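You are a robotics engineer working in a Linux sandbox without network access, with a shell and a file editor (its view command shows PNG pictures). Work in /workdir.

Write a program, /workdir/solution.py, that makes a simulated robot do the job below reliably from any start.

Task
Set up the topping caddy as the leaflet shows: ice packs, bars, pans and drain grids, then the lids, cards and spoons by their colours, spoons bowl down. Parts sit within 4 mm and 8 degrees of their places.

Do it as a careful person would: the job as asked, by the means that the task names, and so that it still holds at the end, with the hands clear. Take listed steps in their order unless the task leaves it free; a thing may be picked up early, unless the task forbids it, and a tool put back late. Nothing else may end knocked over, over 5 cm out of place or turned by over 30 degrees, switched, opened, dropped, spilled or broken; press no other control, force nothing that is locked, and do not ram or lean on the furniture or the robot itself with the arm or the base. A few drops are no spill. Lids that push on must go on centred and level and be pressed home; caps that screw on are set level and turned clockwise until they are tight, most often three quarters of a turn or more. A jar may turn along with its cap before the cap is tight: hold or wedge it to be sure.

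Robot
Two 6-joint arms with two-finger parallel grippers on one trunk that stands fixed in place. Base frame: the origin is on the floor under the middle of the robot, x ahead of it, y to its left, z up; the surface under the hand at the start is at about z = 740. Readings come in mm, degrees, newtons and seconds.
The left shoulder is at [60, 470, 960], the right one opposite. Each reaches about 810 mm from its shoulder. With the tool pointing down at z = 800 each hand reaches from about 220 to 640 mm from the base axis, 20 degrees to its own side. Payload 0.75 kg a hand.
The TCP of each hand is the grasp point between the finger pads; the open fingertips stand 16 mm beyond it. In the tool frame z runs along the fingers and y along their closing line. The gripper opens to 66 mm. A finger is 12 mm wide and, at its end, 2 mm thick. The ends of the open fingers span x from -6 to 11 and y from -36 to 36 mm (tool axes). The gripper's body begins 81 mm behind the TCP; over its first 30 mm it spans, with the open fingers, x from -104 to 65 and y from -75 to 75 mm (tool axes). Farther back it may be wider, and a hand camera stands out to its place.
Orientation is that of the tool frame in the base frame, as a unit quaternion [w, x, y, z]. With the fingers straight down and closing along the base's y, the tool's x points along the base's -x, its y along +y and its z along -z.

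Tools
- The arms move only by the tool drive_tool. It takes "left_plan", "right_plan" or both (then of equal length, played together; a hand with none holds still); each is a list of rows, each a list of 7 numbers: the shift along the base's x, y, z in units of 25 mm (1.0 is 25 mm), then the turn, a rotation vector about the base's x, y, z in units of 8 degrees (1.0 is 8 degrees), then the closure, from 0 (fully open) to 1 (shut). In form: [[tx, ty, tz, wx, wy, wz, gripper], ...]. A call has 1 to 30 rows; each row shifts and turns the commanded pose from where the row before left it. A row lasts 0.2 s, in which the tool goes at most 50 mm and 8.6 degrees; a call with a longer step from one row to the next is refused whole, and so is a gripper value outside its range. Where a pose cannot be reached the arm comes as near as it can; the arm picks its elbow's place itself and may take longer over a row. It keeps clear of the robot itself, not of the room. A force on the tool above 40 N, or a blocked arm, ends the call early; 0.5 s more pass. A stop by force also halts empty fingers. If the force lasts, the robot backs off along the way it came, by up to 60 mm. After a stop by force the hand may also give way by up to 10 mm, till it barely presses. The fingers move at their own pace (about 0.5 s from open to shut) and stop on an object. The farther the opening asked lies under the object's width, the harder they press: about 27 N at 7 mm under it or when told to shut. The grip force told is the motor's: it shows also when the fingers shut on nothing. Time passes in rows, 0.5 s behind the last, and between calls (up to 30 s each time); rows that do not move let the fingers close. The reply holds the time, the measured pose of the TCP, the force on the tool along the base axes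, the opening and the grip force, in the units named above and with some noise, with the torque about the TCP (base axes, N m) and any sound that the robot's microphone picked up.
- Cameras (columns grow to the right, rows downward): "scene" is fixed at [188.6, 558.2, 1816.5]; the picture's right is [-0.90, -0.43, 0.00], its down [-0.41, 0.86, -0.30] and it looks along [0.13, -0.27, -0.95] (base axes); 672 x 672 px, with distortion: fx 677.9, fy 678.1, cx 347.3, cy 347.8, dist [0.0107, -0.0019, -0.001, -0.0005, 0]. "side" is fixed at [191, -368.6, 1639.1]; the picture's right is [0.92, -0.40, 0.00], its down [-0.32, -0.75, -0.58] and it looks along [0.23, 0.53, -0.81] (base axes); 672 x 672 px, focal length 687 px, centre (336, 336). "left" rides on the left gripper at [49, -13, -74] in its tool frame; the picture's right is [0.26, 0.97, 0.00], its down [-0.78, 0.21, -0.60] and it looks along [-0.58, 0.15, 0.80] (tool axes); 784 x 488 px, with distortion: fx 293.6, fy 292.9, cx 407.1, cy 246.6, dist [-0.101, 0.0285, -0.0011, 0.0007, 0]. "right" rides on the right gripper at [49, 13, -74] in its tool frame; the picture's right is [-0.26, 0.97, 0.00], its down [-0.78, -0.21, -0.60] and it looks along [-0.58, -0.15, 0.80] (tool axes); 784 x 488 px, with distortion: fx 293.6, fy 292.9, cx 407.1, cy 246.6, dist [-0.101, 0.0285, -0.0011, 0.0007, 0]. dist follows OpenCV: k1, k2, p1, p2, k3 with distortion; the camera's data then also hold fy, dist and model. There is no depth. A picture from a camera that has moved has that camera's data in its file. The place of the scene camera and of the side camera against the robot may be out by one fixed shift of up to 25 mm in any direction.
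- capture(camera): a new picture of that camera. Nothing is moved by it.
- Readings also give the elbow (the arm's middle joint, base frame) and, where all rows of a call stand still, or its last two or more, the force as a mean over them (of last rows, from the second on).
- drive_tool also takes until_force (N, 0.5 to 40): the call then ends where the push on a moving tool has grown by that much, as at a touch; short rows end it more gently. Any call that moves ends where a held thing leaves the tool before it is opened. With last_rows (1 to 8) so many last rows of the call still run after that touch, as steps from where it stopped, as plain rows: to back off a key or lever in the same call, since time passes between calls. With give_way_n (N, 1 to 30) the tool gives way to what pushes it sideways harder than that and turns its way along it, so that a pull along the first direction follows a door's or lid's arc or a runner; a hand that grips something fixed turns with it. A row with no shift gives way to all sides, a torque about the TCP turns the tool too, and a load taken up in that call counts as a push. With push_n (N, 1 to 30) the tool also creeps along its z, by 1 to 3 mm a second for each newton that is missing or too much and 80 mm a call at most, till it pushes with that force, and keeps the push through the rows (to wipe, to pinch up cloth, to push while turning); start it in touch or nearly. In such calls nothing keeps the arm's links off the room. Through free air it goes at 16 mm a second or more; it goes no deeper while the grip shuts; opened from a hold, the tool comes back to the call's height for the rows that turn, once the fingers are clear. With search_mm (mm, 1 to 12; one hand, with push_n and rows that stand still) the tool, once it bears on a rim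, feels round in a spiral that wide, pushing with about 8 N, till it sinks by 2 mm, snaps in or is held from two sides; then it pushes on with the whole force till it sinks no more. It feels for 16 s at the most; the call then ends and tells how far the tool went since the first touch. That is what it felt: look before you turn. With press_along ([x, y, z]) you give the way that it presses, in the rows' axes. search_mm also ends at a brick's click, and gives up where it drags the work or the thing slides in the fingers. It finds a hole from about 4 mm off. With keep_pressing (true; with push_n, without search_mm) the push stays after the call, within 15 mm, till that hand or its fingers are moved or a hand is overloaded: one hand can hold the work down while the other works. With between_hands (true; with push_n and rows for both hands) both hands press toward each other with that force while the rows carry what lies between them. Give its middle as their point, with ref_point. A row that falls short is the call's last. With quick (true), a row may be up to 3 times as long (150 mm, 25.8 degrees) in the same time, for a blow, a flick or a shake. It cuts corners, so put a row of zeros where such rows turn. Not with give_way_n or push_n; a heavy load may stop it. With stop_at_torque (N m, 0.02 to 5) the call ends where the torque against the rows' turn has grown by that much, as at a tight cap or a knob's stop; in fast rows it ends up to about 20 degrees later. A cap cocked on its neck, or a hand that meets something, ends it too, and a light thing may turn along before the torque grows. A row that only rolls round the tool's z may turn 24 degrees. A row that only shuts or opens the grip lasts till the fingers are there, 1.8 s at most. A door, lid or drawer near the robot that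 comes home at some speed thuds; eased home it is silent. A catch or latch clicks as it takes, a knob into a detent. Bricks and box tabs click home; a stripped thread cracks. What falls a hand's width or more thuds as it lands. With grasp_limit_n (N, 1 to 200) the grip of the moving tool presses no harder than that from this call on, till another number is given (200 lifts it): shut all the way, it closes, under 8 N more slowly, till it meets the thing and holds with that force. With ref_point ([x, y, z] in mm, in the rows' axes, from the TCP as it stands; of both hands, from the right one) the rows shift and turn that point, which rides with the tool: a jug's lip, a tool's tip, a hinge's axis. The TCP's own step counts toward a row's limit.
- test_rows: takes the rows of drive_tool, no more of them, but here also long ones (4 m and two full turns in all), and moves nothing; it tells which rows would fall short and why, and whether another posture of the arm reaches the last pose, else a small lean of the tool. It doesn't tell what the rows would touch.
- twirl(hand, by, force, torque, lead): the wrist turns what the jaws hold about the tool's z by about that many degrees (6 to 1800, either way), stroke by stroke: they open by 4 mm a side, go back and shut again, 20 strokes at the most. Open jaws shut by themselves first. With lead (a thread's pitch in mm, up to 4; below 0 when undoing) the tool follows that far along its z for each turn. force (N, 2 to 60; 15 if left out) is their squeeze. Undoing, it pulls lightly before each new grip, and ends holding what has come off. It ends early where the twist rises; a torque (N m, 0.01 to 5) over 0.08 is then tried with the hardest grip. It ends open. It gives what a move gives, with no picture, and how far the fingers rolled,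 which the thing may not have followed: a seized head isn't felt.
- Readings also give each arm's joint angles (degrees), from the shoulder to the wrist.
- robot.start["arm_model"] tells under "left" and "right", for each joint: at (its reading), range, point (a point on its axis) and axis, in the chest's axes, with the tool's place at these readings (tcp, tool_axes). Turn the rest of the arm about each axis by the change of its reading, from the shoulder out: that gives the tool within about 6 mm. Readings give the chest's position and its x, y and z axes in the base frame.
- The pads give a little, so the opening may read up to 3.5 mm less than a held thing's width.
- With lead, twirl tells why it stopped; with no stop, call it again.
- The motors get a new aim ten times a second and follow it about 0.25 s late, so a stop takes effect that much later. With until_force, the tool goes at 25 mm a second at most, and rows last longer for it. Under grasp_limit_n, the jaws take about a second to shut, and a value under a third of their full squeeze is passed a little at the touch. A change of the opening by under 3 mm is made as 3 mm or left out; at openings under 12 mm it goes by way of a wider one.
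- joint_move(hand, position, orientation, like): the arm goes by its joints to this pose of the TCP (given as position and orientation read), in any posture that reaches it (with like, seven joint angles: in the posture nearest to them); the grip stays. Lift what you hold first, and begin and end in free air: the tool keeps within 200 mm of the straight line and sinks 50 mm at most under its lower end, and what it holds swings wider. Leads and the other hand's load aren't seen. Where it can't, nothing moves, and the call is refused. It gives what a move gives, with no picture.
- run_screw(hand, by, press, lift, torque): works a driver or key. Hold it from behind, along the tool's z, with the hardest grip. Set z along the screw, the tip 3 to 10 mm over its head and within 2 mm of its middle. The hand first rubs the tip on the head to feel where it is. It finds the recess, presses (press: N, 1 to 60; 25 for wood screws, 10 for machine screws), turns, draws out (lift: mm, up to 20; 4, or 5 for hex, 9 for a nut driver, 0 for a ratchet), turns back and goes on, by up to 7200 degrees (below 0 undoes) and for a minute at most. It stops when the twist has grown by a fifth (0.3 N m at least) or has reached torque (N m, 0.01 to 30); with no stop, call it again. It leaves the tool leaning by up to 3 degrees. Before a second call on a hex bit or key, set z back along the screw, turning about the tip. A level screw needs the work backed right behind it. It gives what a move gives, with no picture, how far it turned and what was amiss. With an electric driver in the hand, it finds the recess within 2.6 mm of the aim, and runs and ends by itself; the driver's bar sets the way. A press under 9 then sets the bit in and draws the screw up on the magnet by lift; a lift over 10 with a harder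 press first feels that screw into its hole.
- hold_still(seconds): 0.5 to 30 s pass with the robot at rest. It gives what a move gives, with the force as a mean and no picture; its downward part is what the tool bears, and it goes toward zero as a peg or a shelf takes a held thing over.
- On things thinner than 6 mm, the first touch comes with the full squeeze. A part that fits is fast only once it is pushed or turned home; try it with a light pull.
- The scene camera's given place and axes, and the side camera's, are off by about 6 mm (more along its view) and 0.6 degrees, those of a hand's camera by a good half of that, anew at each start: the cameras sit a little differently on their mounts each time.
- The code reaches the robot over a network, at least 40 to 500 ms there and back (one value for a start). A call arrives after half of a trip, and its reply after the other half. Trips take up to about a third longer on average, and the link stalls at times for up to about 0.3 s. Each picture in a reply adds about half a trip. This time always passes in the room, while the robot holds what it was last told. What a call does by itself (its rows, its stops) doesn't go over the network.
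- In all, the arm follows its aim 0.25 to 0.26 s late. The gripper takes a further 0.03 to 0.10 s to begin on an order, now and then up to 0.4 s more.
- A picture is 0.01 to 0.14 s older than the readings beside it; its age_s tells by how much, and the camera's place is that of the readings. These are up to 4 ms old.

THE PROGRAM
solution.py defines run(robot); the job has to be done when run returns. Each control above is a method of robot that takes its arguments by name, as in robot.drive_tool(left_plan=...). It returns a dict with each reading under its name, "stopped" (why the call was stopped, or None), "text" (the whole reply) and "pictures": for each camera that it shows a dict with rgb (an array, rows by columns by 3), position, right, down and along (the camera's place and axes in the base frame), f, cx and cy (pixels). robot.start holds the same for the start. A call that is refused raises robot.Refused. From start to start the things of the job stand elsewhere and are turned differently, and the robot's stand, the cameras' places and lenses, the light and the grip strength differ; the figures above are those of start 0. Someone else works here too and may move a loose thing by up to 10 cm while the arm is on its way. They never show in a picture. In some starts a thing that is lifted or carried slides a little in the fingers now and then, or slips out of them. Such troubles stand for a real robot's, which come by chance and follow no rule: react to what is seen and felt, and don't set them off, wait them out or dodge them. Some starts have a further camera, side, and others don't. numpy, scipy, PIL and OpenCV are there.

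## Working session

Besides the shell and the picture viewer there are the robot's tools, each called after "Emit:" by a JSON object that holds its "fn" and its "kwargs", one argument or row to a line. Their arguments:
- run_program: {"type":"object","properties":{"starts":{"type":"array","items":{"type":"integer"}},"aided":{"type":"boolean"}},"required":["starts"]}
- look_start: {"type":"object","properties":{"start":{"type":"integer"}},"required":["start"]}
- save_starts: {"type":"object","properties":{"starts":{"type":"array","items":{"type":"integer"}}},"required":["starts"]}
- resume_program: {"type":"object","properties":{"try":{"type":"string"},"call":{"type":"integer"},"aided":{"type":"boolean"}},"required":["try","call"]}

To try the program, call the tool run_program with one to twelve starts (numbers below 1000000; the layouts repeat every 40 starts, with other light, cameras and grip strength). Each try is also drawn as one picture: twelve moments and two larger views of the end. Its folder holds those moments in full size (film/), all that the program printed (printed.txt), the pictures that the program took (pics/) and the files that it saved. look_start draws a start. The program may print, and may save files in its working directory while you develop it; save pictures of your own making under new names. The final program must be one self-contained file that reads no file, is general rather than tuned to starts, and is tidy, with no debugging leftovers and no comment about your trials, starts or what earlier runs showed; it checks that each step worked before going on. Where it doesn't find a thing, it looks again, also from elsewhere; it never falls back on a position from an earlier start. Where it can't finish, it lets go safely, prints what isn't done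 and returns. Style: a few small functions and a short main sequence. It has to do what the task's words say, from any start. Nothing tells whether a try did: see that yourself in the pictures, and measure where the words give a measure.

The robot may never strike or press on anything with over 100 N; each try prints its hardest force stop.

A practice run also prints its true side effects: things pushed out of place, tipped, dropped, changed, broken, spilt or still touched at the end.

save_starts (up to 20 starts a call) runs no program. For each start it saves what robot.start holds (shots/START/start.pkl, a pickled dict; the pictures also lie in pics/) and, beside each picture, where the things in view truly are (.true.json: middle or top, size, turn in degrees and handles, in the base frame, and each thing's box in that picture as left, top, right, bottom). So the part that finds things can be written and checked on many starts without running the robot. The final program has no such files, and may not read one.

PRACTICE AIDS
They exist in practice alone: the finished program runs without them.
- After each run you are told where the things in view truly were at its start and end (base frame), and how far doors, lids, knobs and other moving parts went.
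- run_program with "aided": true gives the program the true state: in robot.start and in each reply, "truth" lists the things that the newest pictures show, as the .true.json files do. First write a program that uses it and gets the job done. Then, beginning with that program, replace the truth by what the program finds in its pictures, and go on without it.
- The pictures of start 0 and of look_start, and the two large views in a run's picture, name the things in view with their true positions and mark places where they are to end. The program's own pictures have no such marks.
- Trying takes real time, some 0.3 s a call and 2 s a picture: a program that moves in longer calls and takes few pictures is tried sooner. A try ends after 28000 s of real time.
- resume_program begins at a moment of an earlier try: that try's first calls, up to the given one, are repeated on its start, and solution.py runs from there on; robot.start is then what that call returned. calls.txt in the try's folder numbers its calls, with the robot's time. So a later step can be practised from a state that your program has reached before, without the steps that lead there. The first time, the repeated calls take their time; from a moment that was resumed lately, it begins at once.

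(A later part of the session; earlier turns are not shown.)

View /tmp/e.png

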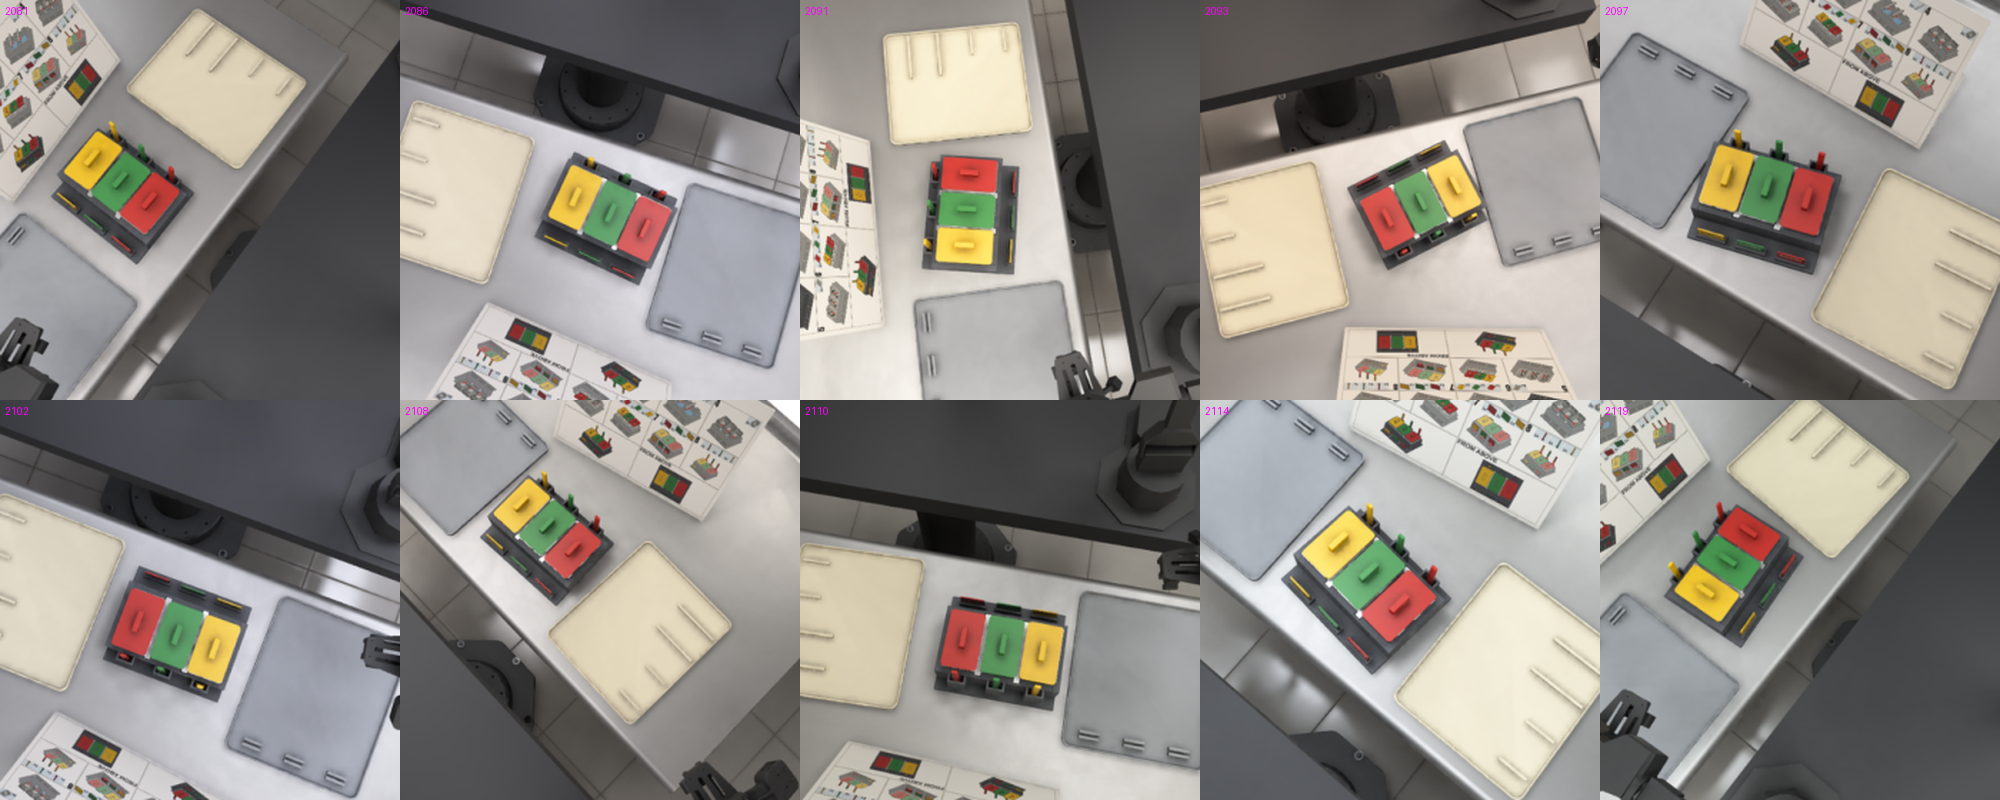

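View /tmp/f.png

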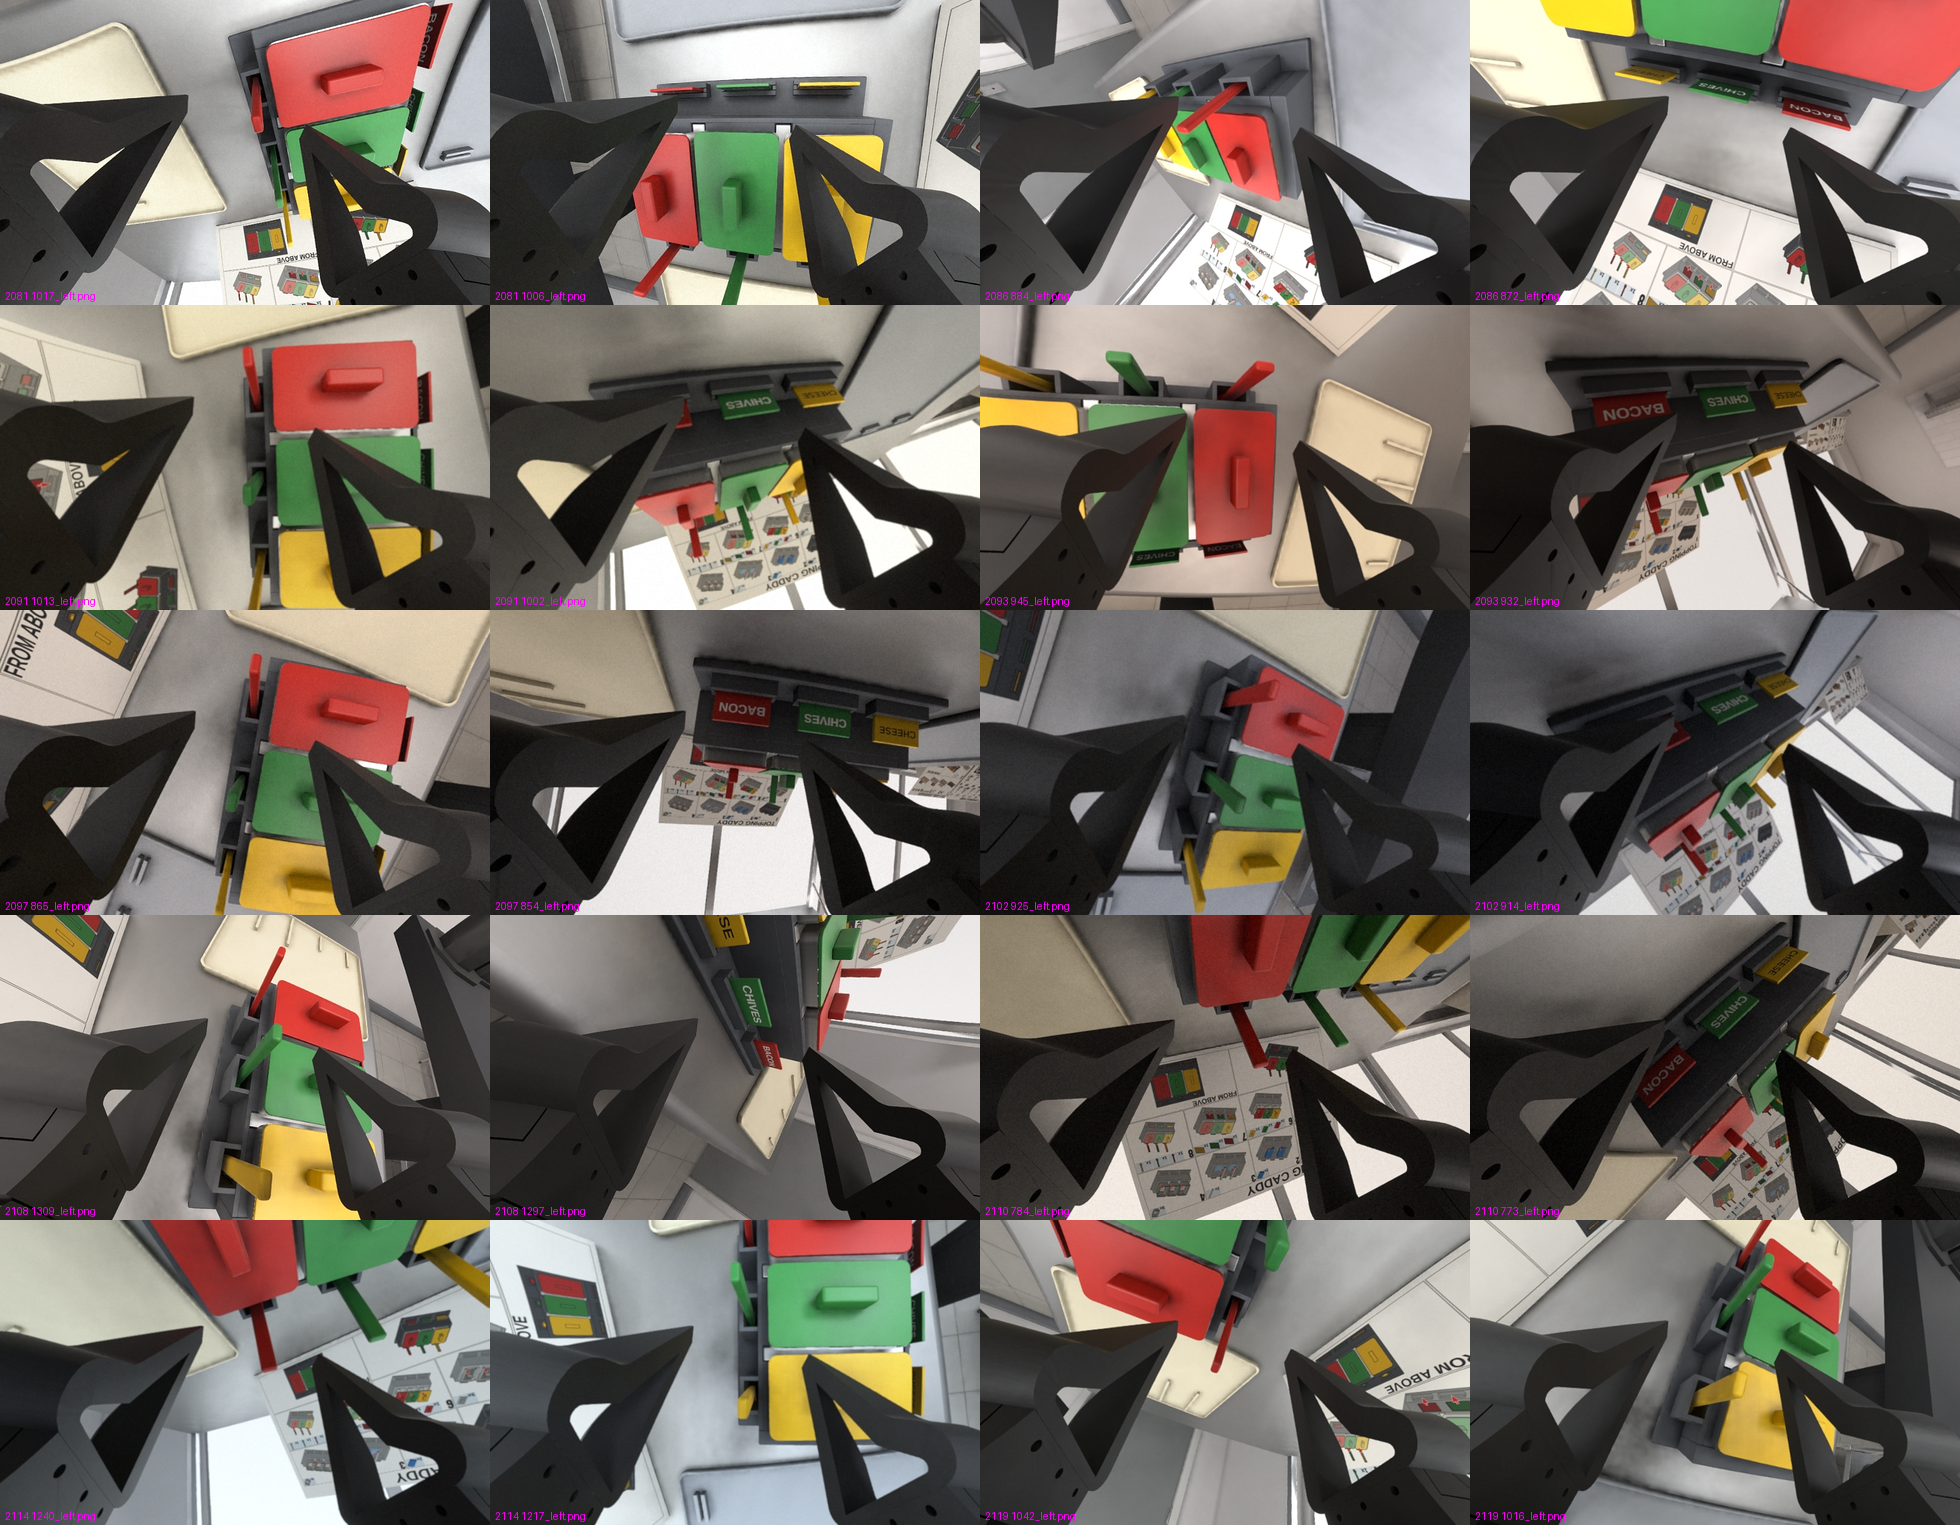

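Emit:
{"fn": "run_program", "kwargs": {
  "starts": [2122,2127,2134,2138,2140,2143,2144,2146,2149,2152,2153,2156]
}}

```text
start 2122: the program ran to its end; ended at 2407 s after 1125 calls; force stops 0; side effects: none; picture: runs/040_start2122/film.png
truly, at the start (base frame, mm): topping caddy middle [465.0, 78.0, 775.0], turned -164.0 degrees; ice pack middle [562.0, -139.0, 754.0], turned -91.0 degrees; pan bar middle [420.0, -325.0, 756.0], turned -88.0 degrees; ice pack middle [565.0, -217.0, 754.0], turned -85.0 degrees; pan bar middle [421.0, -361.0, 756.0], turned -88.0 degrees; topping pan middle [408.0, 459.0, 769.0], turned -90.0 degrees; drain grid middle [407.0, -143.0, 758.0], turned -88.0 degrees; yellow pan lid middle [549.0, 365.0, 758.0], turned -90.0 degrees; cheese card middle [639.0, 277.0, 764.0], turned -90.0 degrees; yellow topping spoon middle [587.0, -314.0, 753.0], turned 92.0 degrees; topping pan middle [408.0, 365.0, 769.0], turned -90.0 degrees; drain grid middle [410.0, -209.0, 758.0], turned -88.0 degrees; green pan lid middle [549.0, 271.0, 758.0], turned -90.0 degrees; chives card middle [639.0, 453.0, 764.0], turned -90.0 degrees; green topping spoon middle [588.0, -352.0, 753.0], turned 92.0 degrees; topping pan middle [408.0, 271.0, 769.0], turned -90.0 degrees
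truly, at the end (base frame, mm): topping caddy middle [448.0, 91.0, 775.0], turned -166.0 degrees; ice pack middle [499.0, 95.0, 762.0], turned -166.0 degrees; pan bar middle [486.0, 93.0, 804.0], turned -166.0 degrees; ice pack middle [403.0, 74.0, 762.0], turned 14.0 degrees; pan bar middle [413.0, 74.0, 804.0], turned -166.0 degrees; topping pan middle [375.0, 66.0, 799.0], turned 14.0 degrees; drain grid middle [522.0, 104.0, 792.0], turned 13.0 degrees; yellow pan lid middle [523.0, 103.0, 831.0], turned -166.0 degrees; cheese card middle [501.0, 196.0, 772.0], turned 14.0 degrees; yellow topping spoon middle [545.0, 30.0, 814.0], turned -164.0 degrees; topping pan middle [449.0, 85.0, 799.0], turned 14.0 degrees; drain grid middle [450.0, 85.0, 792.0], turned -167.0 degrees; green pan lid middle [450.0, 85.0, 831.0], turned -166.0 degrees; chives card middle [426.0, 178.0, 772.0], turned 14.0 degrees; green topping spoon middle [469.0, 10.0, 814.0], turned -166.0 degrees; topping pan middle [524.0, 103.0, 799.0], turned 14.0 degrees
the bar did not go in
the pan slipped out of the left hand
the drain grid does not sit right
the drain grid does not sit right
the drain grid does not sit right
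the red spoon does not sit right
the yellow spoon does not sit right
the yellow spoon does not sit right
the yellow spoon does not sit right
the green spoon does not sit right
the green spoon does not sit right
the fingers met something at the green spoon
the red spoon does not sit right
the red lid does not sit right
the yellow spoon does not sit right
the caddy is set up

start 2127: the program ran to its end; ended at 1910 s after 879 calls; force stops 0; side effects: none; picture: runs/040_start2127/film.png
truly, at the start (base frame, mm): topping caddy middle [525.0, 111.0, 775.0], turned -91.0 degrees; ice pack middle [581.0, -97.0, 754.0], turned -96.0 degrees; pan bar middle [423.0, -271.0, 756.0], turned -93.0 degrees; ice pack middle [577.0, -175.0, 754.0], turned -90.0 degrees; pan bar middle [391.0, -347.0, 746.0], turned 87.0 degrees; topping pan middle [402.0, 502.0, 769.0], turned -90.0 degrees; drain grid middle [426.0, -89.0, 758.0], turned -93.0 degrees; yellow pan lid middle [543.0, 408.0, 758.0], turned -90.0 degrees; cheese card middle [633.0, 319.0, 764.0], turned -90.0 degrees; yellow topping spoon middle [590.0, -274.0, 753.0], turned 87.0 degrees; topping pan middle [402.0, 408.0, 769.0], turned -90.0 degrees; drain grid middle [423.0, -155.0, 758.0], turned -93.0 degrees; green pan lid middle [543.0, 314.0, 758.0], turned -90.0 degrees; chives card middle [633.0, 495.0, 764.0], turned -90.0 degrees; green topping spoon middle [589.0, -312.0, 753.0], turned 87.0 degrees; topping pan middle [402.0, 314.0, 769.0], turned -90.0 degrees
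truly, at the end (base frame, mm): topping caddy middle [507.0, 127.0, 775.0], turned -83.0 degrees; ice pack middle [508.0, 177.0, 762.0], turned 97.0 degrees; pan bar middle [510.0, 166.0, 804.0], turned -83.0 degrees; ice pack middle [519.0, 79.0, 762.0], turned 97.0 degrees; pan bar middle [519.0, 91.0, 804.0], turned 97.0 degrees; topping pan middle [523.0, 53.0, 799.0], turned 97.0 degrees; drain grid middle [503.0, 204.0, 792.0], turned -81.0 degrees; yellow pan lid middle [505.0, 203.0, 831.0], turned -82.0 degrees; cheese card middle [409.0, 192.0, 772.0], turned -83.0 degrees; yellow topping spoon middle [580.0, 211.0, 815.0], turned -83.0 degrees; topping pan middle [516.0, 128.0, 799.0], turned 97.0 degrees; drain grid middle [516.0, 127.0, 792.0], turned 98.0 degrees; green pan lid middle [516.0, 127.0, 831.0], turned -83.0 degrees; chives card middle [418.0, 116.0, 772.0], turned -83.0 degrees; green topping spoon middle [589.0, 135.0, 815.0], turned -84.0 degrees; topping pan middle [504.0, 204.0, 799.0], turned -82.0 degrees
the blue ice pack is not where it was
the red spoon does not sit right
the fingers met something at the red spoon
the caddy is set up

start 2134: the program ran to its end; ended at 2438 s after 1134 calls; force stops 0; side effects: none; picture: runs/040_start2134/film.png
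truly, at the start (base frame, mm): topping caddy middle [518.0, 96.0, 775.0], turned -97.0 degrees; ice pack middle [567.0, -95.0, 754.0], turned -93.0 degrees; pan bar middle [445.0, -344.0, 746.0], turned 88.0 degrees; ice pack middle [567.0, -173.0, 754.0], turned -87.0 degrees; pan bar middle [417.0, -311.0, 756.0], turned -90.0 degrees; topping pan middle [408.0, 509.0, 769.0], turned -90.0 degrees; drain grid middle [412.0, -93.0, 758.0], turned -90.0 degrees; yellow pan lid middle [549.0, 415.0, 758.0], turned -90.0 degrees; cheese card middle [639.0, 327.0, 764.0], turned -90.0 degrees; yellow topping spoon middle [584.0, -271.0, 753.0], turned 90.0 degrees; topping pan middle [408.0, 415.0, 769.0], turned -90.0 degrees; drain grid middle [412.0, -159.0, 758.0], turned -90.0 degrees; green pan lid middle [549.0, 321.0, 758.0], turned -90.0 degrees; chives card middle [639.0, 503.0, 764.0], turned -90.0 degrees; green topping spoon middle [584.0, -309.0, 753.0], turned 90.0 degrees; topping pan middle [408.0, 321.0, 769.0], turned -90.0 degrees
truly, at the end (base frame, mm): topping caddy middle [499.0, 113.0, 775.0], turned -89.0 degrees; ice pack middle [506.0, 165.0, 762.0], turned 92.0 degrees; pan bar middle [507.0, 75.0, 804.0], turned -89.0 degrees; ice pack middle [509.0, 63.0, 762.0], turned -88.0 degrees; pan bar middle [506.0, 151.0, 804.0], turned -89.0 degrees; topping pan middle [508.0, 37.0, 799.0], turned 91.0 degrees; drain grid middle [504.0, 189.0, 792.0], turned -88.0 degrees; yellow pan lid middle [506.0, 189.0, 831.0], turned -89.0 degrees; cheese card middle [408.0, 188.0, 772.0], turned 91.0 degrees; yellow topping spoon middle [581.0, 189.0, 814.0], turned -89.0 degrees; topping pan middle [506.0, 113.0, 799.0], turned 91.0 degrees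; drain grid middle [508.0, 113.0, 792.0], turned 91.0 degrees; green pan lid middle [507.0, 113.0, 831.0], turned -89.0 degrees; chives card middle [410.0, 111.0, 772.0], turned 91.0 degrees; green topping spoon middle [582.0, 113.0, 814.0], turned -88.0 degrees; topping pan middle [506.0, 189.0, 799.0], turned -88.0 degrees
the blue ice pack is not where it was
the pan does not sit right
the yellow card did not go in
the green card did not go in
the red spoon does not sit right
the red spoon does not sit right
the green spoon does not sit right
the yellow spoon does not sit right
the yellow spoon does not sit right
the yellow spoon does not sit right
the green spoon does not sit right
the red spoon does not sit right
the red spoon does not sit right
the caddy is set up

start 2138: the program ran to its end; ended at 2114 s after 962 calls; force stops 0; side effects: none; picture: runs/040_start2138/film.png
truly, at the start (base frame, mm): topping caddy middle [470.0, 87.0, 775.0], turned -90.0 degrees; ice pack middle [567.0, -95.0, 754.0], turned -93.0 degrees; pan bar middle [417.0, -275.0, 756.0], turned -90.0 degrees; ice pack middle [567.0, -173.0, 754.0], turned -87.0 degrees; pan bar middle [440.0, -342.0, 756.0], turned 69.0 degrees; topping pan middle [397.0, 506.0, 769.0], turned -90.0 degrees; drain grid middle [412.0, -93.0, 758.0], turned -90.0 degrees; yellow pan lid middle [538.0, 412.0, 758.0], turned -90.0 degrees; cheese card middle [628.0, 324.0, 764.0], turned -90.0 degrees; yellow topping spoon middle [584.0, -271.0, 753.0], turned 90.0 degrees; topping pan middle [397.0, 412.0, 769.0], turned -90.0 degrees; drain grid middle [412.0, -159.0, 758.0], turned -90.0 degrees; green pan lid middle [538.0, 318.0, 758.0], turned -90.0 degrees; chives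 card middle [628.0, 500.0, 764.0], turned -90.0 degrees; green topping spoon middle [584.0, -309.0, 753.0], turned 90.0 degrees; topping pan middle [397.0, 318.0, 769.0], turned -90.0 degrees
truly, at the end (base frame, mm): topping caddy middle [441.0, 112.0, 775.0], turned -87.0 degrees; ice pack middle [447.0, 163.0, 762.0], turned 93.0 degrees; pan bar middle [447.0, 151.0, 804.0], turned 93.0 degrees; ice pack middle [451.0, 62.0, 762.0], turned 93.0 degrees; pan bar middle [451.0, 74.0, 804.0], turned -87.0 degrees; topping pan middle [453.0, 36.0, 799.0], turned 93.0 degrees; drain grid middle [443.0, 185.0, 792.0], turned -87.0 degrees; yellow pan lid middle [444.0, 187.0, 831.0], turned -87.0 degrees; cheese card middle [349.0, 183.0, 772.0], turned 93.0 degrees; yellow topping spoon middle [521.0, 192.0, 814.0], turned -87.0 degrees; topping pan middle [449.0, 112.0, 799.0], turned 92.0 degrees; drain grid middle [450.0, 113.0, 792.0], turned 92.0 degrees; green pan lid middle [450.0, 112.0, 831.0], turned -88.0 degrees; chives card middle [352.0, 107.0, 772.0], turned 93.0 degrees; green topping spoon middle [523.0, 115.0, 815.0], turned -87.0 degrees; topping pan middle [444.0, 187.0, 799.0], turned -87.0 degrees
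the bar did not go in
the bar did not go in
the bar did not go in
the pan did not go in
the green lid did not go in
the yellow spoon does not sit right
the yellow lid does not sit right
the green spoon does not sit right
the red spoon does not sit right
the caddy is set up

start 2140: the program ran to its end; ended at 2430 s after 958 calls; force stops 0; side effects: none; picture: runs/040_start2140/film.png
truly, at the start (base frame, mm): topping caddy middle [529.0, 116.0, 775.0], turned 89.0 degrees; ice pack middle [568.0, -84.0, 754.0], turned -91.0 degrees; pan bar middle [426.0, -269.0, 756.0], turned -88.0 degrees; ice pack middle [571.0, -162.0, 754.0], turned -85.0 degrees; pan bar middle [427.0, -305.0, 756.0], turned -88.0 degrees; topping pan middle [408.0, 509.0, 769.0], turned -90.0 degrees; drain grid middle [413.0, -88.0, 758.0], turned -88.0 degrees; yellow pan lid middle [549.0, 415.0, 758.0], turned -90.0 degrees; cheese card middle [639.0, 327.0, 764.0], turned -90.0 degrees; yellow topping spoon middle [593.0, -259.0, 753.0], turned 92.0 degrees; topping pan middle [408.0, 415.0, 769.0], turned -90.0 degrees; drain grid middle [416.0, -154.0, 758.0], turned -88.0 degrees; green pan lid middle [549.0, 321.0, 758.0], turned -90.0 degrees; chives card middle [639.0, 503.0, 764.0], turned -90.0 degrees; green topping spoon middle [594.0, -297.0, 753.0], turned 92.0 degrees; topping pan middle [408.0, 321.0, 769.0], turned -90.0 degrees
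truly, at the end (base frame, mm): topping caddy middle [497.0, 139.0, 775.0], turned 88.0 degrees; ice pack middle [493.0, 86.0, 762.0], turned -92.0 degrees; pan bar middle [488.0, 101.0, 804.0], turned -92.0 degrees; ice pack middle [494.0, 187.0, 762.0], turned 88.0 degrees; pan bar middle [492.0, 177.0, 804.0], turned -92.0 degrees; topping pan middle [492.0, 214.0, 799.0], turned 87.0 degrees; drain grid middle [488.0, 60.0, 792.0], turned -92.0 degrees; yellow pan lid middle [488.0, 63.0, 831.0], turned -92.0 degrees; cheese card middle [584.0, 61.0, 772.0], turned -91.0 degrees; yellow topping spoon middle [413.0, 65.0, 815.0], turned 88.0 degrees; topping pan middle [490.0, 140.0, 799.0], turned 88.0 degrees; drain grid middle [493.0, 139.0, 792.0], turned 88.0 degrees; green pan lid middle [490.0, 139.0, 831.0], turned -92.0 degrees; chives card middle [585.0, 137.0, 772.0], turned 88.0 degrees; green topping spoon middle [413.0, 141.0, 814.0], turned 88.0 degrees; topping pan middle [489.0, 62.0, 799.0], turned -92.0 degrees
the red lid has slid in the fingers
the yellow card did not go in
the yellow spoon has slid in the fingers
the yellow spoon does not sit right
the yellow spoon does not sit right
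the green spoon does not sit right
the caddy is set up

start 2143: the program ran to its end; ended at 2195 s after 881 calls; force stops 0; side effects: none; picture: runs/040_start2143/film.png
truly, at the start (base frame, mm): topping caddy middle [468.0, 188.0, 775.0], turned -92.0 degrees; ice pack middle [564.0, 2.0, 754.0], turned -87.0 degrees; pan bar middle [367.0, -175.0, 756.0], turned -90.0 degrees; ice pack middle [517.0, -73.0, 754.0], turned -87.0 degrees; pan bar middle [367.0, -211.0, 756.0], turned -90.0 degrees; topping pan middle [346.0, 599.0, 769.0], turned -89.0 degrees; drain grid middle [362.0, 7.0, 758.0], turned -90.0 degrees; yellow pan lid middle [488.0, 507.0, 758.0], turned -89.0 degrees; cheese card middle [580.0, 420.0, 764.0], turned -89.0 degrees; yellow topping spoon middle [535.0, -171.0, 753.0], turned 90.0 degrees; topping pan middle [347.0, 505.0, 769.0], turned -89.0 degrees; drain grid middle [362.0, -59.0, 758.0], turned -90.0 degrees; green pan lid middle [490.0, 413.0, 758.0], turned -89.0 degrees; chives card middle [577.0, 596.0, 764.0], turned -89.0 degrees; green topping spoon middle [535.0, -209.0, 753.0], turned 90.0 degrees; topping pan middle [349.0, 411.0, 769.0], turned -89.0 degrees
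truly, at the end (base frame, mm): topping caddy middle [468.0, 188.0, 775.0], turned -92.0 degrees; ice pack middle [478.0, 238.0, 762.0], turned 87.0 degrees; pan bar middle [475.0, 225.0, 804.0], turned 88.0 degrees; ice pack middle [476.0, 138.0, 762.0], turned 89.0 degrees; pan bar middle [473.0, 149.0, 804.0], turned 89.0 degrees; topping pan middle [472.0, 111.0, 799.0], turned 89.0 degrees; drain grid middle [478.0, 263.0, 792.0], turned -91.0 degrees; yellow pan lid middle [478.0, 263.0, 831.0], turned -91.0 degrees; cheese card middle [381.0, 265.0, 772.0], turned -91.0 degrees; yellow topping spoon middle [552.0, 260.0, 814.0], turned -92.0 degrees; topping pan middle [474.0, 186.0, 799.0], turned 89.0 degrees; drain grid middle [473.0, 185.0, 792.0], turned -91.0 degrees; green pan lid middle [475.0, 186.0, 831.0], turned -91.0 degrees; chives card middle [379.0, 189.0, 772.0], turned 89.0 degrees; green topping spoon middle [551.0, 184.0, 814.0], turned -92.0 degrees; topping pan middle [477.0, 263.0, 799.0], turned -91.0 degrees
the blue ice pack slipped out of the left hand
the pan slipped out of the left hand
the pan does not sit right
the red lid did not go in
the red card did not go in
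the red spoon does not sit right
the red spoon does not sit right
the caddy is set up

start 2144: the program ran to its end; ended at 1941 s after 805 calls; force stops 0; side effects: none; picture: runs/040_start2144/film.png
truly, at the start (base frame, mm): topping caddy middle [418.0, 212.0, 775.0], turned -75.0 degrees; ice pack middle [525.0, -18.0, 754.0], turned -95.0 degrees; pan bar middle [370.0, -193.0, 756.0], turned -92.0 degrees; ice pack middle [523.0, -96.0, 754.0], turned -89.0 degrees; pan bar middle [369.0, -229.0, 756.0], turned -92.0 degrees; topping pan middle [358.0, 609.0, 769.0], turned -90.0 degrees; drain grid middle [370.0, -11.0, 758.0], turned -92.0 degrees; yellow pan lid middle [499.0, 515.0, 758.0], turned -90.0 degrees; cheese card middle [589.0, 427.0, 764.0], turned -90.0 degrees; yellow topping spoon middle [537.0, -194.0, 753.0], turned 88.0 degrees; topping pan middle [358.0, 515.0, 769.0], turned -90.0 degrees; drain grid middle [368.0, -77.0, 758.0], turned -92.0 degrees; green pan lid middle [499.0, 421.0, 758.0], turned -90.0 degrees; chives card middle [589.0, 603.0, 764.0], turned -90.0 degrees; green topping spoon middle [536.0, -232.0, 753.0], turned 88.0 degrees; topping pan middle [358.0, 421.0, 769.0], turned -90.0 degrees
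truly, at the end (base frame, mm): topping caddy middle [418.0, 212.0, 775.0], turned -75.0 degrees; ice pack middle [411.0, 262.0, 762.0], turned -75.0 degrees; pan bar middle [414.0, 251.0, 804.0], turned 105.0 degrees; ice pack middle [439.0, 165.0, 762.0], turned -74.0 degrees; pan bar middle [435.0, 177.0, 804.0], turned 106.0 degrees; topping pan middle [447.0, 140.0, 799.0], turned 106.0 degrees; drain grid middle [405.0, 288.0, 792.0], turned -75.0 degrees; yellow pan lid middle [406.0, 288.0, 831.0], turned -75.0 degrees; cheese card middle [312.0, 261.0, 772.0], turned -74.0 degrees; yellow topping spoon middle [478.0, 306.0, 814.0], turned -75.0 degrees; topping pan middle [426.0, 213.0, 799.0], turned 106.0 degrees; drain grid middle [425.0, 213.0, 792.0], turned -74.0 degrees; green pan lid middle [425.0, 214.0, 831.0], turned -74.0 degrees; chives card middle [333.0, 188.0, 772.0], turned 106.0 degrees; green topping spoon middle [499.0, 232.0, 814.0], turned -75.0 degrees; topping pan middle [405.0, 289.0, 799.0], turned -75.0 degrees
the fingers met something at the blue ice pack
the bar is not where it was
the pan does not sit right
the drain grid did not go in
the drain grid does not sit right
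the caddy is set up

start 2146: the program ran to its end; ended at 1947 s after 896 calls; force stops 0; side effects: none; picture: runs/040_start2146/film.png
truly, at the start (base frame, mm): topping caddy middle [466.0, 206.0, 775.0], turned -97.0 degrees; ice pack middle [516.0, 4.0, 754.0], turned -94.0 degrees; pan bar middle [361.0, -173.0, 756.0], turned -91.0 degrees; ice pack middle [514.0, -74.0, 754.0], turned -88.0 degrees; pan bar middle [360.0, -209.0, 756.0], turned -91.0 degrees; topping pan middle [358.0, 609.0, 769.0], turned -90.0 degrees; drain grid middle [361.0, 9.0, 758.0], turned -91.0 degrees; yellow pan lid middle [499.0, 515.0, 758.0], turned -90.0 degrees; cheese card middle [589.0, 427.0, 764.0], turned -90.0 degrees; yellow topping spoon middle [529.0, -173.0, 753.0], turned 89.0 degrees; topping pan middle [358.0, 515.0, 769.0], turned -90.0 degrees; drain grid middle [359.0, -57.0, 758.0], turned -91.0 degrees; green pan lid middle [499.0, 421.0, 758.0], turned -90.0 degrees; chives card middle [589.0, 603.0, 764.0], turned -90.0 degrees; green topping spoon middle [528.0, -211.0, 753.0], turned 89.0 degrees; topping pan middle [358.0, 421.0, 769.0], turned -90.0 degrees
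truly, at the end (base frame, mm): topping caddy middle [466.0, 206.0, 775.0], turned -97.0 degrees; ice pack middle [479.0, 254.0, 762.0], turned 81.0 degrees; pan bar middle [478.0, 243.0, 804.0], turned 82.0 degrees; ice pack middle [465.0, 155.0, 762.0], turned -98.0 degrees; pan bar middle [469.0, 167.0, 804.0], turned 82.0 degrees; topping pan middle [464.0, 130.0, 799.0], turned 82.0 degrees; drain grid middle [482.0, 280.0, 792.0], turned -99.0 degrees; yellow pan lid middle [482.0, 281.0, 831.0], turned -99.0 degrees; cheese card middle [387.0, 293.0, 772.0], turned -97.0 degrees; yellow topping spoon middle [558.0, 269.0, 814.0], turned -98.0 degrees; topping pan middle [472.0, 206.0, 799.0], turned 81.0 degrees; drain grid middle [473.0, 205.0, 792.0], turned -99.0 degrees; green pan lid middle [473.0, 205.0, 831.0], turned -99.0 degrees; chives card middle [378.0, 217.0, 772.0], turned 83.0 degrees; green topping spoon middle [548.0, 194.0, 814.0], turned -99.0 degrees; topping pan middle [481.0, 281.0, 799.0], turned -98.0 degrees
the blue ice pack slipped out of the left hand
the pan does not sit right
the drain grid does not sit right
the yellow card did not go in
the green spoon does not sit right
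the yellow spoon does not sit right
the green spoon does not sit right
the green spoon does not sit right
the caddy is set up

start 2149: the program ran to its end; ended at 1568 s after 745 calls; force stops 0; side effects: none; picture: runs/040_start2149/film.png
truly, at the start (base frame, mm): topping caddy middle [475.0, 211.0, 775.0], turned -90.0 degrees; ice pack middle [564.0, 3.0, 754.0], turned -95.0 degrees; pan bar middle [408.0, -172.0, 756.0], turned -92.0 degrees; ice pack middle [561.0, -75.0, 754.0], turned -89.0 degrees; pan bar middle [404.0, -253.0, 746.0], turned 73.0 degrees; topping pan middle [408.0, 609.0, 769.0], turned -90.0 degrees; drain grid middle [409.0, 10.0, 758.0], turned -92.0 degrees; yellow pan lid middle [549.0, 515.0, 758.0], turned -90.0 degrees; cheese card middle [639.0, 427.0, 764.0], turned -90.0 degrees; yellow topping spoon middle [575.0, -174.0, 753.0], turned 88.0 degrees; topping pan middle [408.0, 515.0, 769.0], turned -90.0 degrees; drain grid middle [407.0, -56.0, 758.0], turned -92.0 degrees; green pan lid middle [549.0, 421.0, 758.0], turned -90.0 degrees; chives card middle [639.0, 603.0, 764.0], turned -90.0 degrees; green topping spoon middle [574.0, -212.0, 753.0], turned 88.0 degrees; topping pan middle [408.0, 421.0, 769.0], turned -90.0 degrees
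truly, at the end (base frame, mm): topping caddy middle [475.0, 211.0, 775.0], turned -90.0 degrees; ice pack middle [480.0, 260.0, 762.0], turned 90.0 degrees; pan bar middle [483.0, 249.0, 804.0], turned 91.0 degrees; ice pack middle [484.0, 159.0, 762.0], turned -90.0 degrees; pan bar middle [483.0, 173.0, 804.0], turned 179.0 degrees; topping pan middle [482.0, 136.0, 799.0], turned 90.0 degrees; drain grid middle [480.0, 284.0, 792.0], turned -90.0 degrees; yellow pan lid middle [479.0, 285.0, 831.0], turned -90.0 degrees; cheese card middle [385.0, 286.0, 772.0], turned 91.0 degrees; yellow topping spoon middle [556.0, 286.0, 815.0], turned -90.0 degrees; topping pan middle [481.0, 210.0, 799.0], turned 90.0 degrees; drain grid middle [482.0, 209.0, 792.0], turned -90.0 degrees; green pan lid middle [482.0, 209.0, 831.0], turned -90.0 degrees; chives card middle [386.0, 210.0, 772.0], turned 90.0 degrees; green topping spoon middle [558.0, 209.0, 814.0], turned -90.0 degrees; topping pan middle [479.0, 286.0, 799.0], turned -90.0 degrees
the caddy is set up

start 2152: the program ran to its end; ended at 1833 s after 771 calls; force stops 0; side effects: none; picture: runs/040_start2152/film.png
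truly, at the start (base frame, mm): topping caddy middle [473.0, 181.0, 775.0], turned -87.0 degrees; ice pack middle [570.0, -60.0, 754.0], turned -92.0 degrees; pan bar middle [368.0, -222.0, 756.0], turned -92.0 degrees; ice pack middle [521.0, -124.0, 754.0], turned -89.0 degrees; pan bar middle [367.0, -258.0, 756.0], turned -92.0 degrees; topping pan middle [358.0, 559.0, 769.0], turned -90.0 degrees; drain grid middle [439.0, -9.0, 760.0], turned 102.0 degrees; yellow pan lid middle [499.0, 465.0, 758.0], turned -90.0 degrees; cheese card middle [589.0, 377.0, 764.0], turned -90.0 degrees; yellow topping spoon middle [535.0, -223.0, 753.0], turned 88.0 degrees; topping pan middle [358.0, 465.0, 769.0], turned -90.0 degrees; drain grid middle [366.0, -105.0, 758.0], turned -92.0 degrees; green pan lid middle [499.0, 371.0, 758.0], turned -90.0 degrees; chives card middle [589.0, 553.0, 764.0], turned -90.0 degrees; green topping spoon middle [534.0, -261.0, 753.0], turned 88.0 degrees; topping pan middle [358.0, 371.0, 769.0], turned -90.0 degrees
truly, at the end (base frame, mm): topping caddy middle [473.0, 181.0, 775.0], turned -87.0 degrees; ice pack middle [478.0, 231.0, 762.0], turned 93.0 degrees; pan bar middle [479.0, 220.0, 804.0], turned -87.0 degrees; ice pack middle [485.0, 132.0, 762.0], turned 93.0 degrees; pan bar middle [483.0, 144.0, 804.0], turned -87.0 degrees; topping pan middle [484.0, 105.0, 799.0], turned 94.0 degrees; drain grid middle [477.0, 258.0, 792.0], turned 93.0 degrees; yellow pan lid middle [477.0, 258.0, 831.0], turned -86.0 degrees; cheese card middle [380.0, 253.0, 772.0], turned -87.0 degrees; yellow topping spoon middle [550.0, 258.0, 815.0], turned -87.0 degrees; topping pan middle [481.0, 180.0, 799.0], turned 93.0 degrees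; drain grid middle [481.0, 180.0, 792.0], turned -86.0 degrees; green pan lid middle [482.0, 181.0, 831.0], turned -86.0 degrees; chives card middle [384.0, 177.0, 772.0], turned 93.0 degrees; green topping spoon middle [556.0, 185.0, 814.0], turned -87.0 degrees; topping pan middle [477.0, 258.0, 799.0], turned -87.0 degrees
the caddy is set up

start 2153: the program ran to its end; ended at 1893 s after 883 calls; force stops 0; side effects: none; picture: runs/040_start2153/film.png
truly, at the start (base frame, mm): topping caddy middle [485.0, 106.0, 775.0], turned -102.0 degrees; ice pack middle [567.0, -89.0, 754.0], turned -93.0 degrees; pan bar middle [418.0, -269.0, 756.0], turned -90.0 degrees; ice pack middle [567.0, -167.0, 754.0], turned -87.0 degrees; pan bar middle [418.0, -305.0, 756.0], turned -90.0 degrees; topping pan middle [408.0, 509.0, 769.0], turned -90.0 degrees; drain grid middle [412.0, -87.0, 758.0], turned -90.0 degrees; yellow pan lid middle [549.0, 415.0, 758.0], turned -90.0 degrees; cheese card middle [639.0, 327.0, 764.0], turned -90.0 degrees; yellow topping spoon middle [585.0, -265.0, 753.0], turned 90.0 degrees; topping pan middle [408.0, 415.0, 769.0], turned -90.0 degrees; drain grid middle [412.0, -153.0, 758.0], turned -90.0 degrees; green pan lid middle [549.0, 321.0, 758.0], turned -90.0 degrees; chives card middle [639.0, 503.0, 764.0], turned -90.0 degrees; green topping spoon middle [585.0, -303.0, 753.0], turned 90.0 degrees; topping pan middle [408.0, 321.0, 769.0], turned -90.0 degrees
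truly, at the end (base frame, mm): topping caddy middle [486.0, 108.0, 775.0], turned -102.0 degrees; ice pack middle [504.0, 154.0, 762.0], turned 78.0 degrees; pan bar middle [500.0, 144.0, 804.0], turned -102.0 degrees; ice pack middle [483.0, 57.0, 762.0], turned 79.0 degrees; pan bar middle [485.0, 70.0, 804.0], turned -102.0 degrees; topping pan middle [478.0, 31.0, 799.0], turned 78.0 degrees; drain grid middle [509.0, 180.0, 792.0], turned -102.0 degrees; yellow pan lid middle [509.0, 180.0, 831.0], turned -102.0 degrees; cheese card middle [414.0, 200.0, 772.0], turned 78.0 degrees; yellow topping spoon middle [581.0, 164.0, 815.0], turned -103.0 degrees; topping pan middle [494.0, 105.0, 799.0], turned 78.0 degrees; drain grid middle [493.0, 105.0, 792.0], turned -102.0 degrees; green pan lid middle [493.0, 105.0, 831.0], turned -102.0 degrees; chives card middle [399.0, 127.0, 772.0], turned 78.0 degrees; green topping spoon middle [568.0, 89.0, 814.0], turned -101.0 degrees; topping pan middle [509.0, 180.0, 799.0], turned -102.0 degrees
the bar slipped out of the left hand
the fingers met something at the bar
the pan does not sit right
the green card did not go in
the green spoon does not sit right
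the yellow spoon has slid in the fingers
the green spoon does not sit right
the green spoon does not sit right
the caddy is set up

start 2156: the program ran to its end; ended at 1950 s after 895 calls; force stops 0; side effects: none; picture: runs/040_start2156/film.png
truly, at the start (base frame, mm): topping caddy middle [508.0, 221.0, 775.0], turned -91.0 degrees; ice pack middle [559.0, 0.0, 754.0], turned -88.0 degrees; pan bar middle [424.0, -192.0, 756.0], turned -85.0 degrees; ice pack middle [565.0, -78.0, 754.0], turned -82.0 degrees; pan bar middle [427.0, -228.0, 756.0], turned -85.0 degrees; topping pan middle [408.0, 609.0, 769.0], turned -90.0 degrees; drain grid middle [404.0, -11.0, 758.0], turned -85.0 degrees; yellow pan lid middle [549.0, 515.0, 758.0], turned -90.0 degrees; cheese card middle [639.0, 427.0, 764.0], turned -90.0 degrees; yellow topping spoon middle [591.0, -174.0, 753.0], turned 95.0 degrees; topping pan middle [408.0, 515.0, 769.0], turned -90.0 degrees; drain grid middle [409.0, -77.0, 758.0], turned -85.0 degrees; green pan lid middle [549.0, 421.0, 758.0], turned -90.0 degrees; chives card middle [639.0, 603.0, 764.0], turned -90.0 degrees; green topping spoon middle [594.0, -212.0, 753.0], turned 95.0 degrees; topping pan middle [408.0, 421.0, 769.0], turned -90.0 degrees
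truly, at the end (base frame, mm): topping caddy middle [508.0, 221.0, 775.0], turned -91.0 degrees; ice pack middle [516.0, 269.0, 762.0], turned -91.0 degrees; pan bar middle [515.0, 259.0, 804.0], turned 89.0 degrees; ice pack middle [515.0, 171.0, 762.0], turned -90.0 degrees; pan bar middle [515.0, 183.0, 804.0], turned -91.0 degrees; topping pan middle [514.0, 145.0, 799.0], turned 89.0 degrees; drain grid middle [516.0, 297.0, 792.0], turned -91.0 degrees; yellow pan lid middle [516.0, 296.0, 831.0], turned -91.0 degrees; cheese card middle [420.0, 298.0, 772.0], turned -91.0 degrees; yellow topping spoon middle [593.0, 295.0, 814.0], turned -91.0 degrees; topping pan middle [516.0, 222.0, 799.0], turned 89.0 degrees; drain grid middle [518.0, 222.0, 792.0], turned -91.0 degrees; green pan lid middle [517.0, 223.0, 831.0], turned -91.0 degrees; chives card middle [420.0, 221.0, 772.0], turned -90.0 degrees; green topping spoon middle [592.0, 219.0, 814.0], turned -91.0 degrees; topping pan middle [516.0, 297.0, 799.0], turned -91.0 degrees
the blue ice pack is not where it was
the red spoon does not sit right
the red spoon does not sit right
the caddy is set up
```

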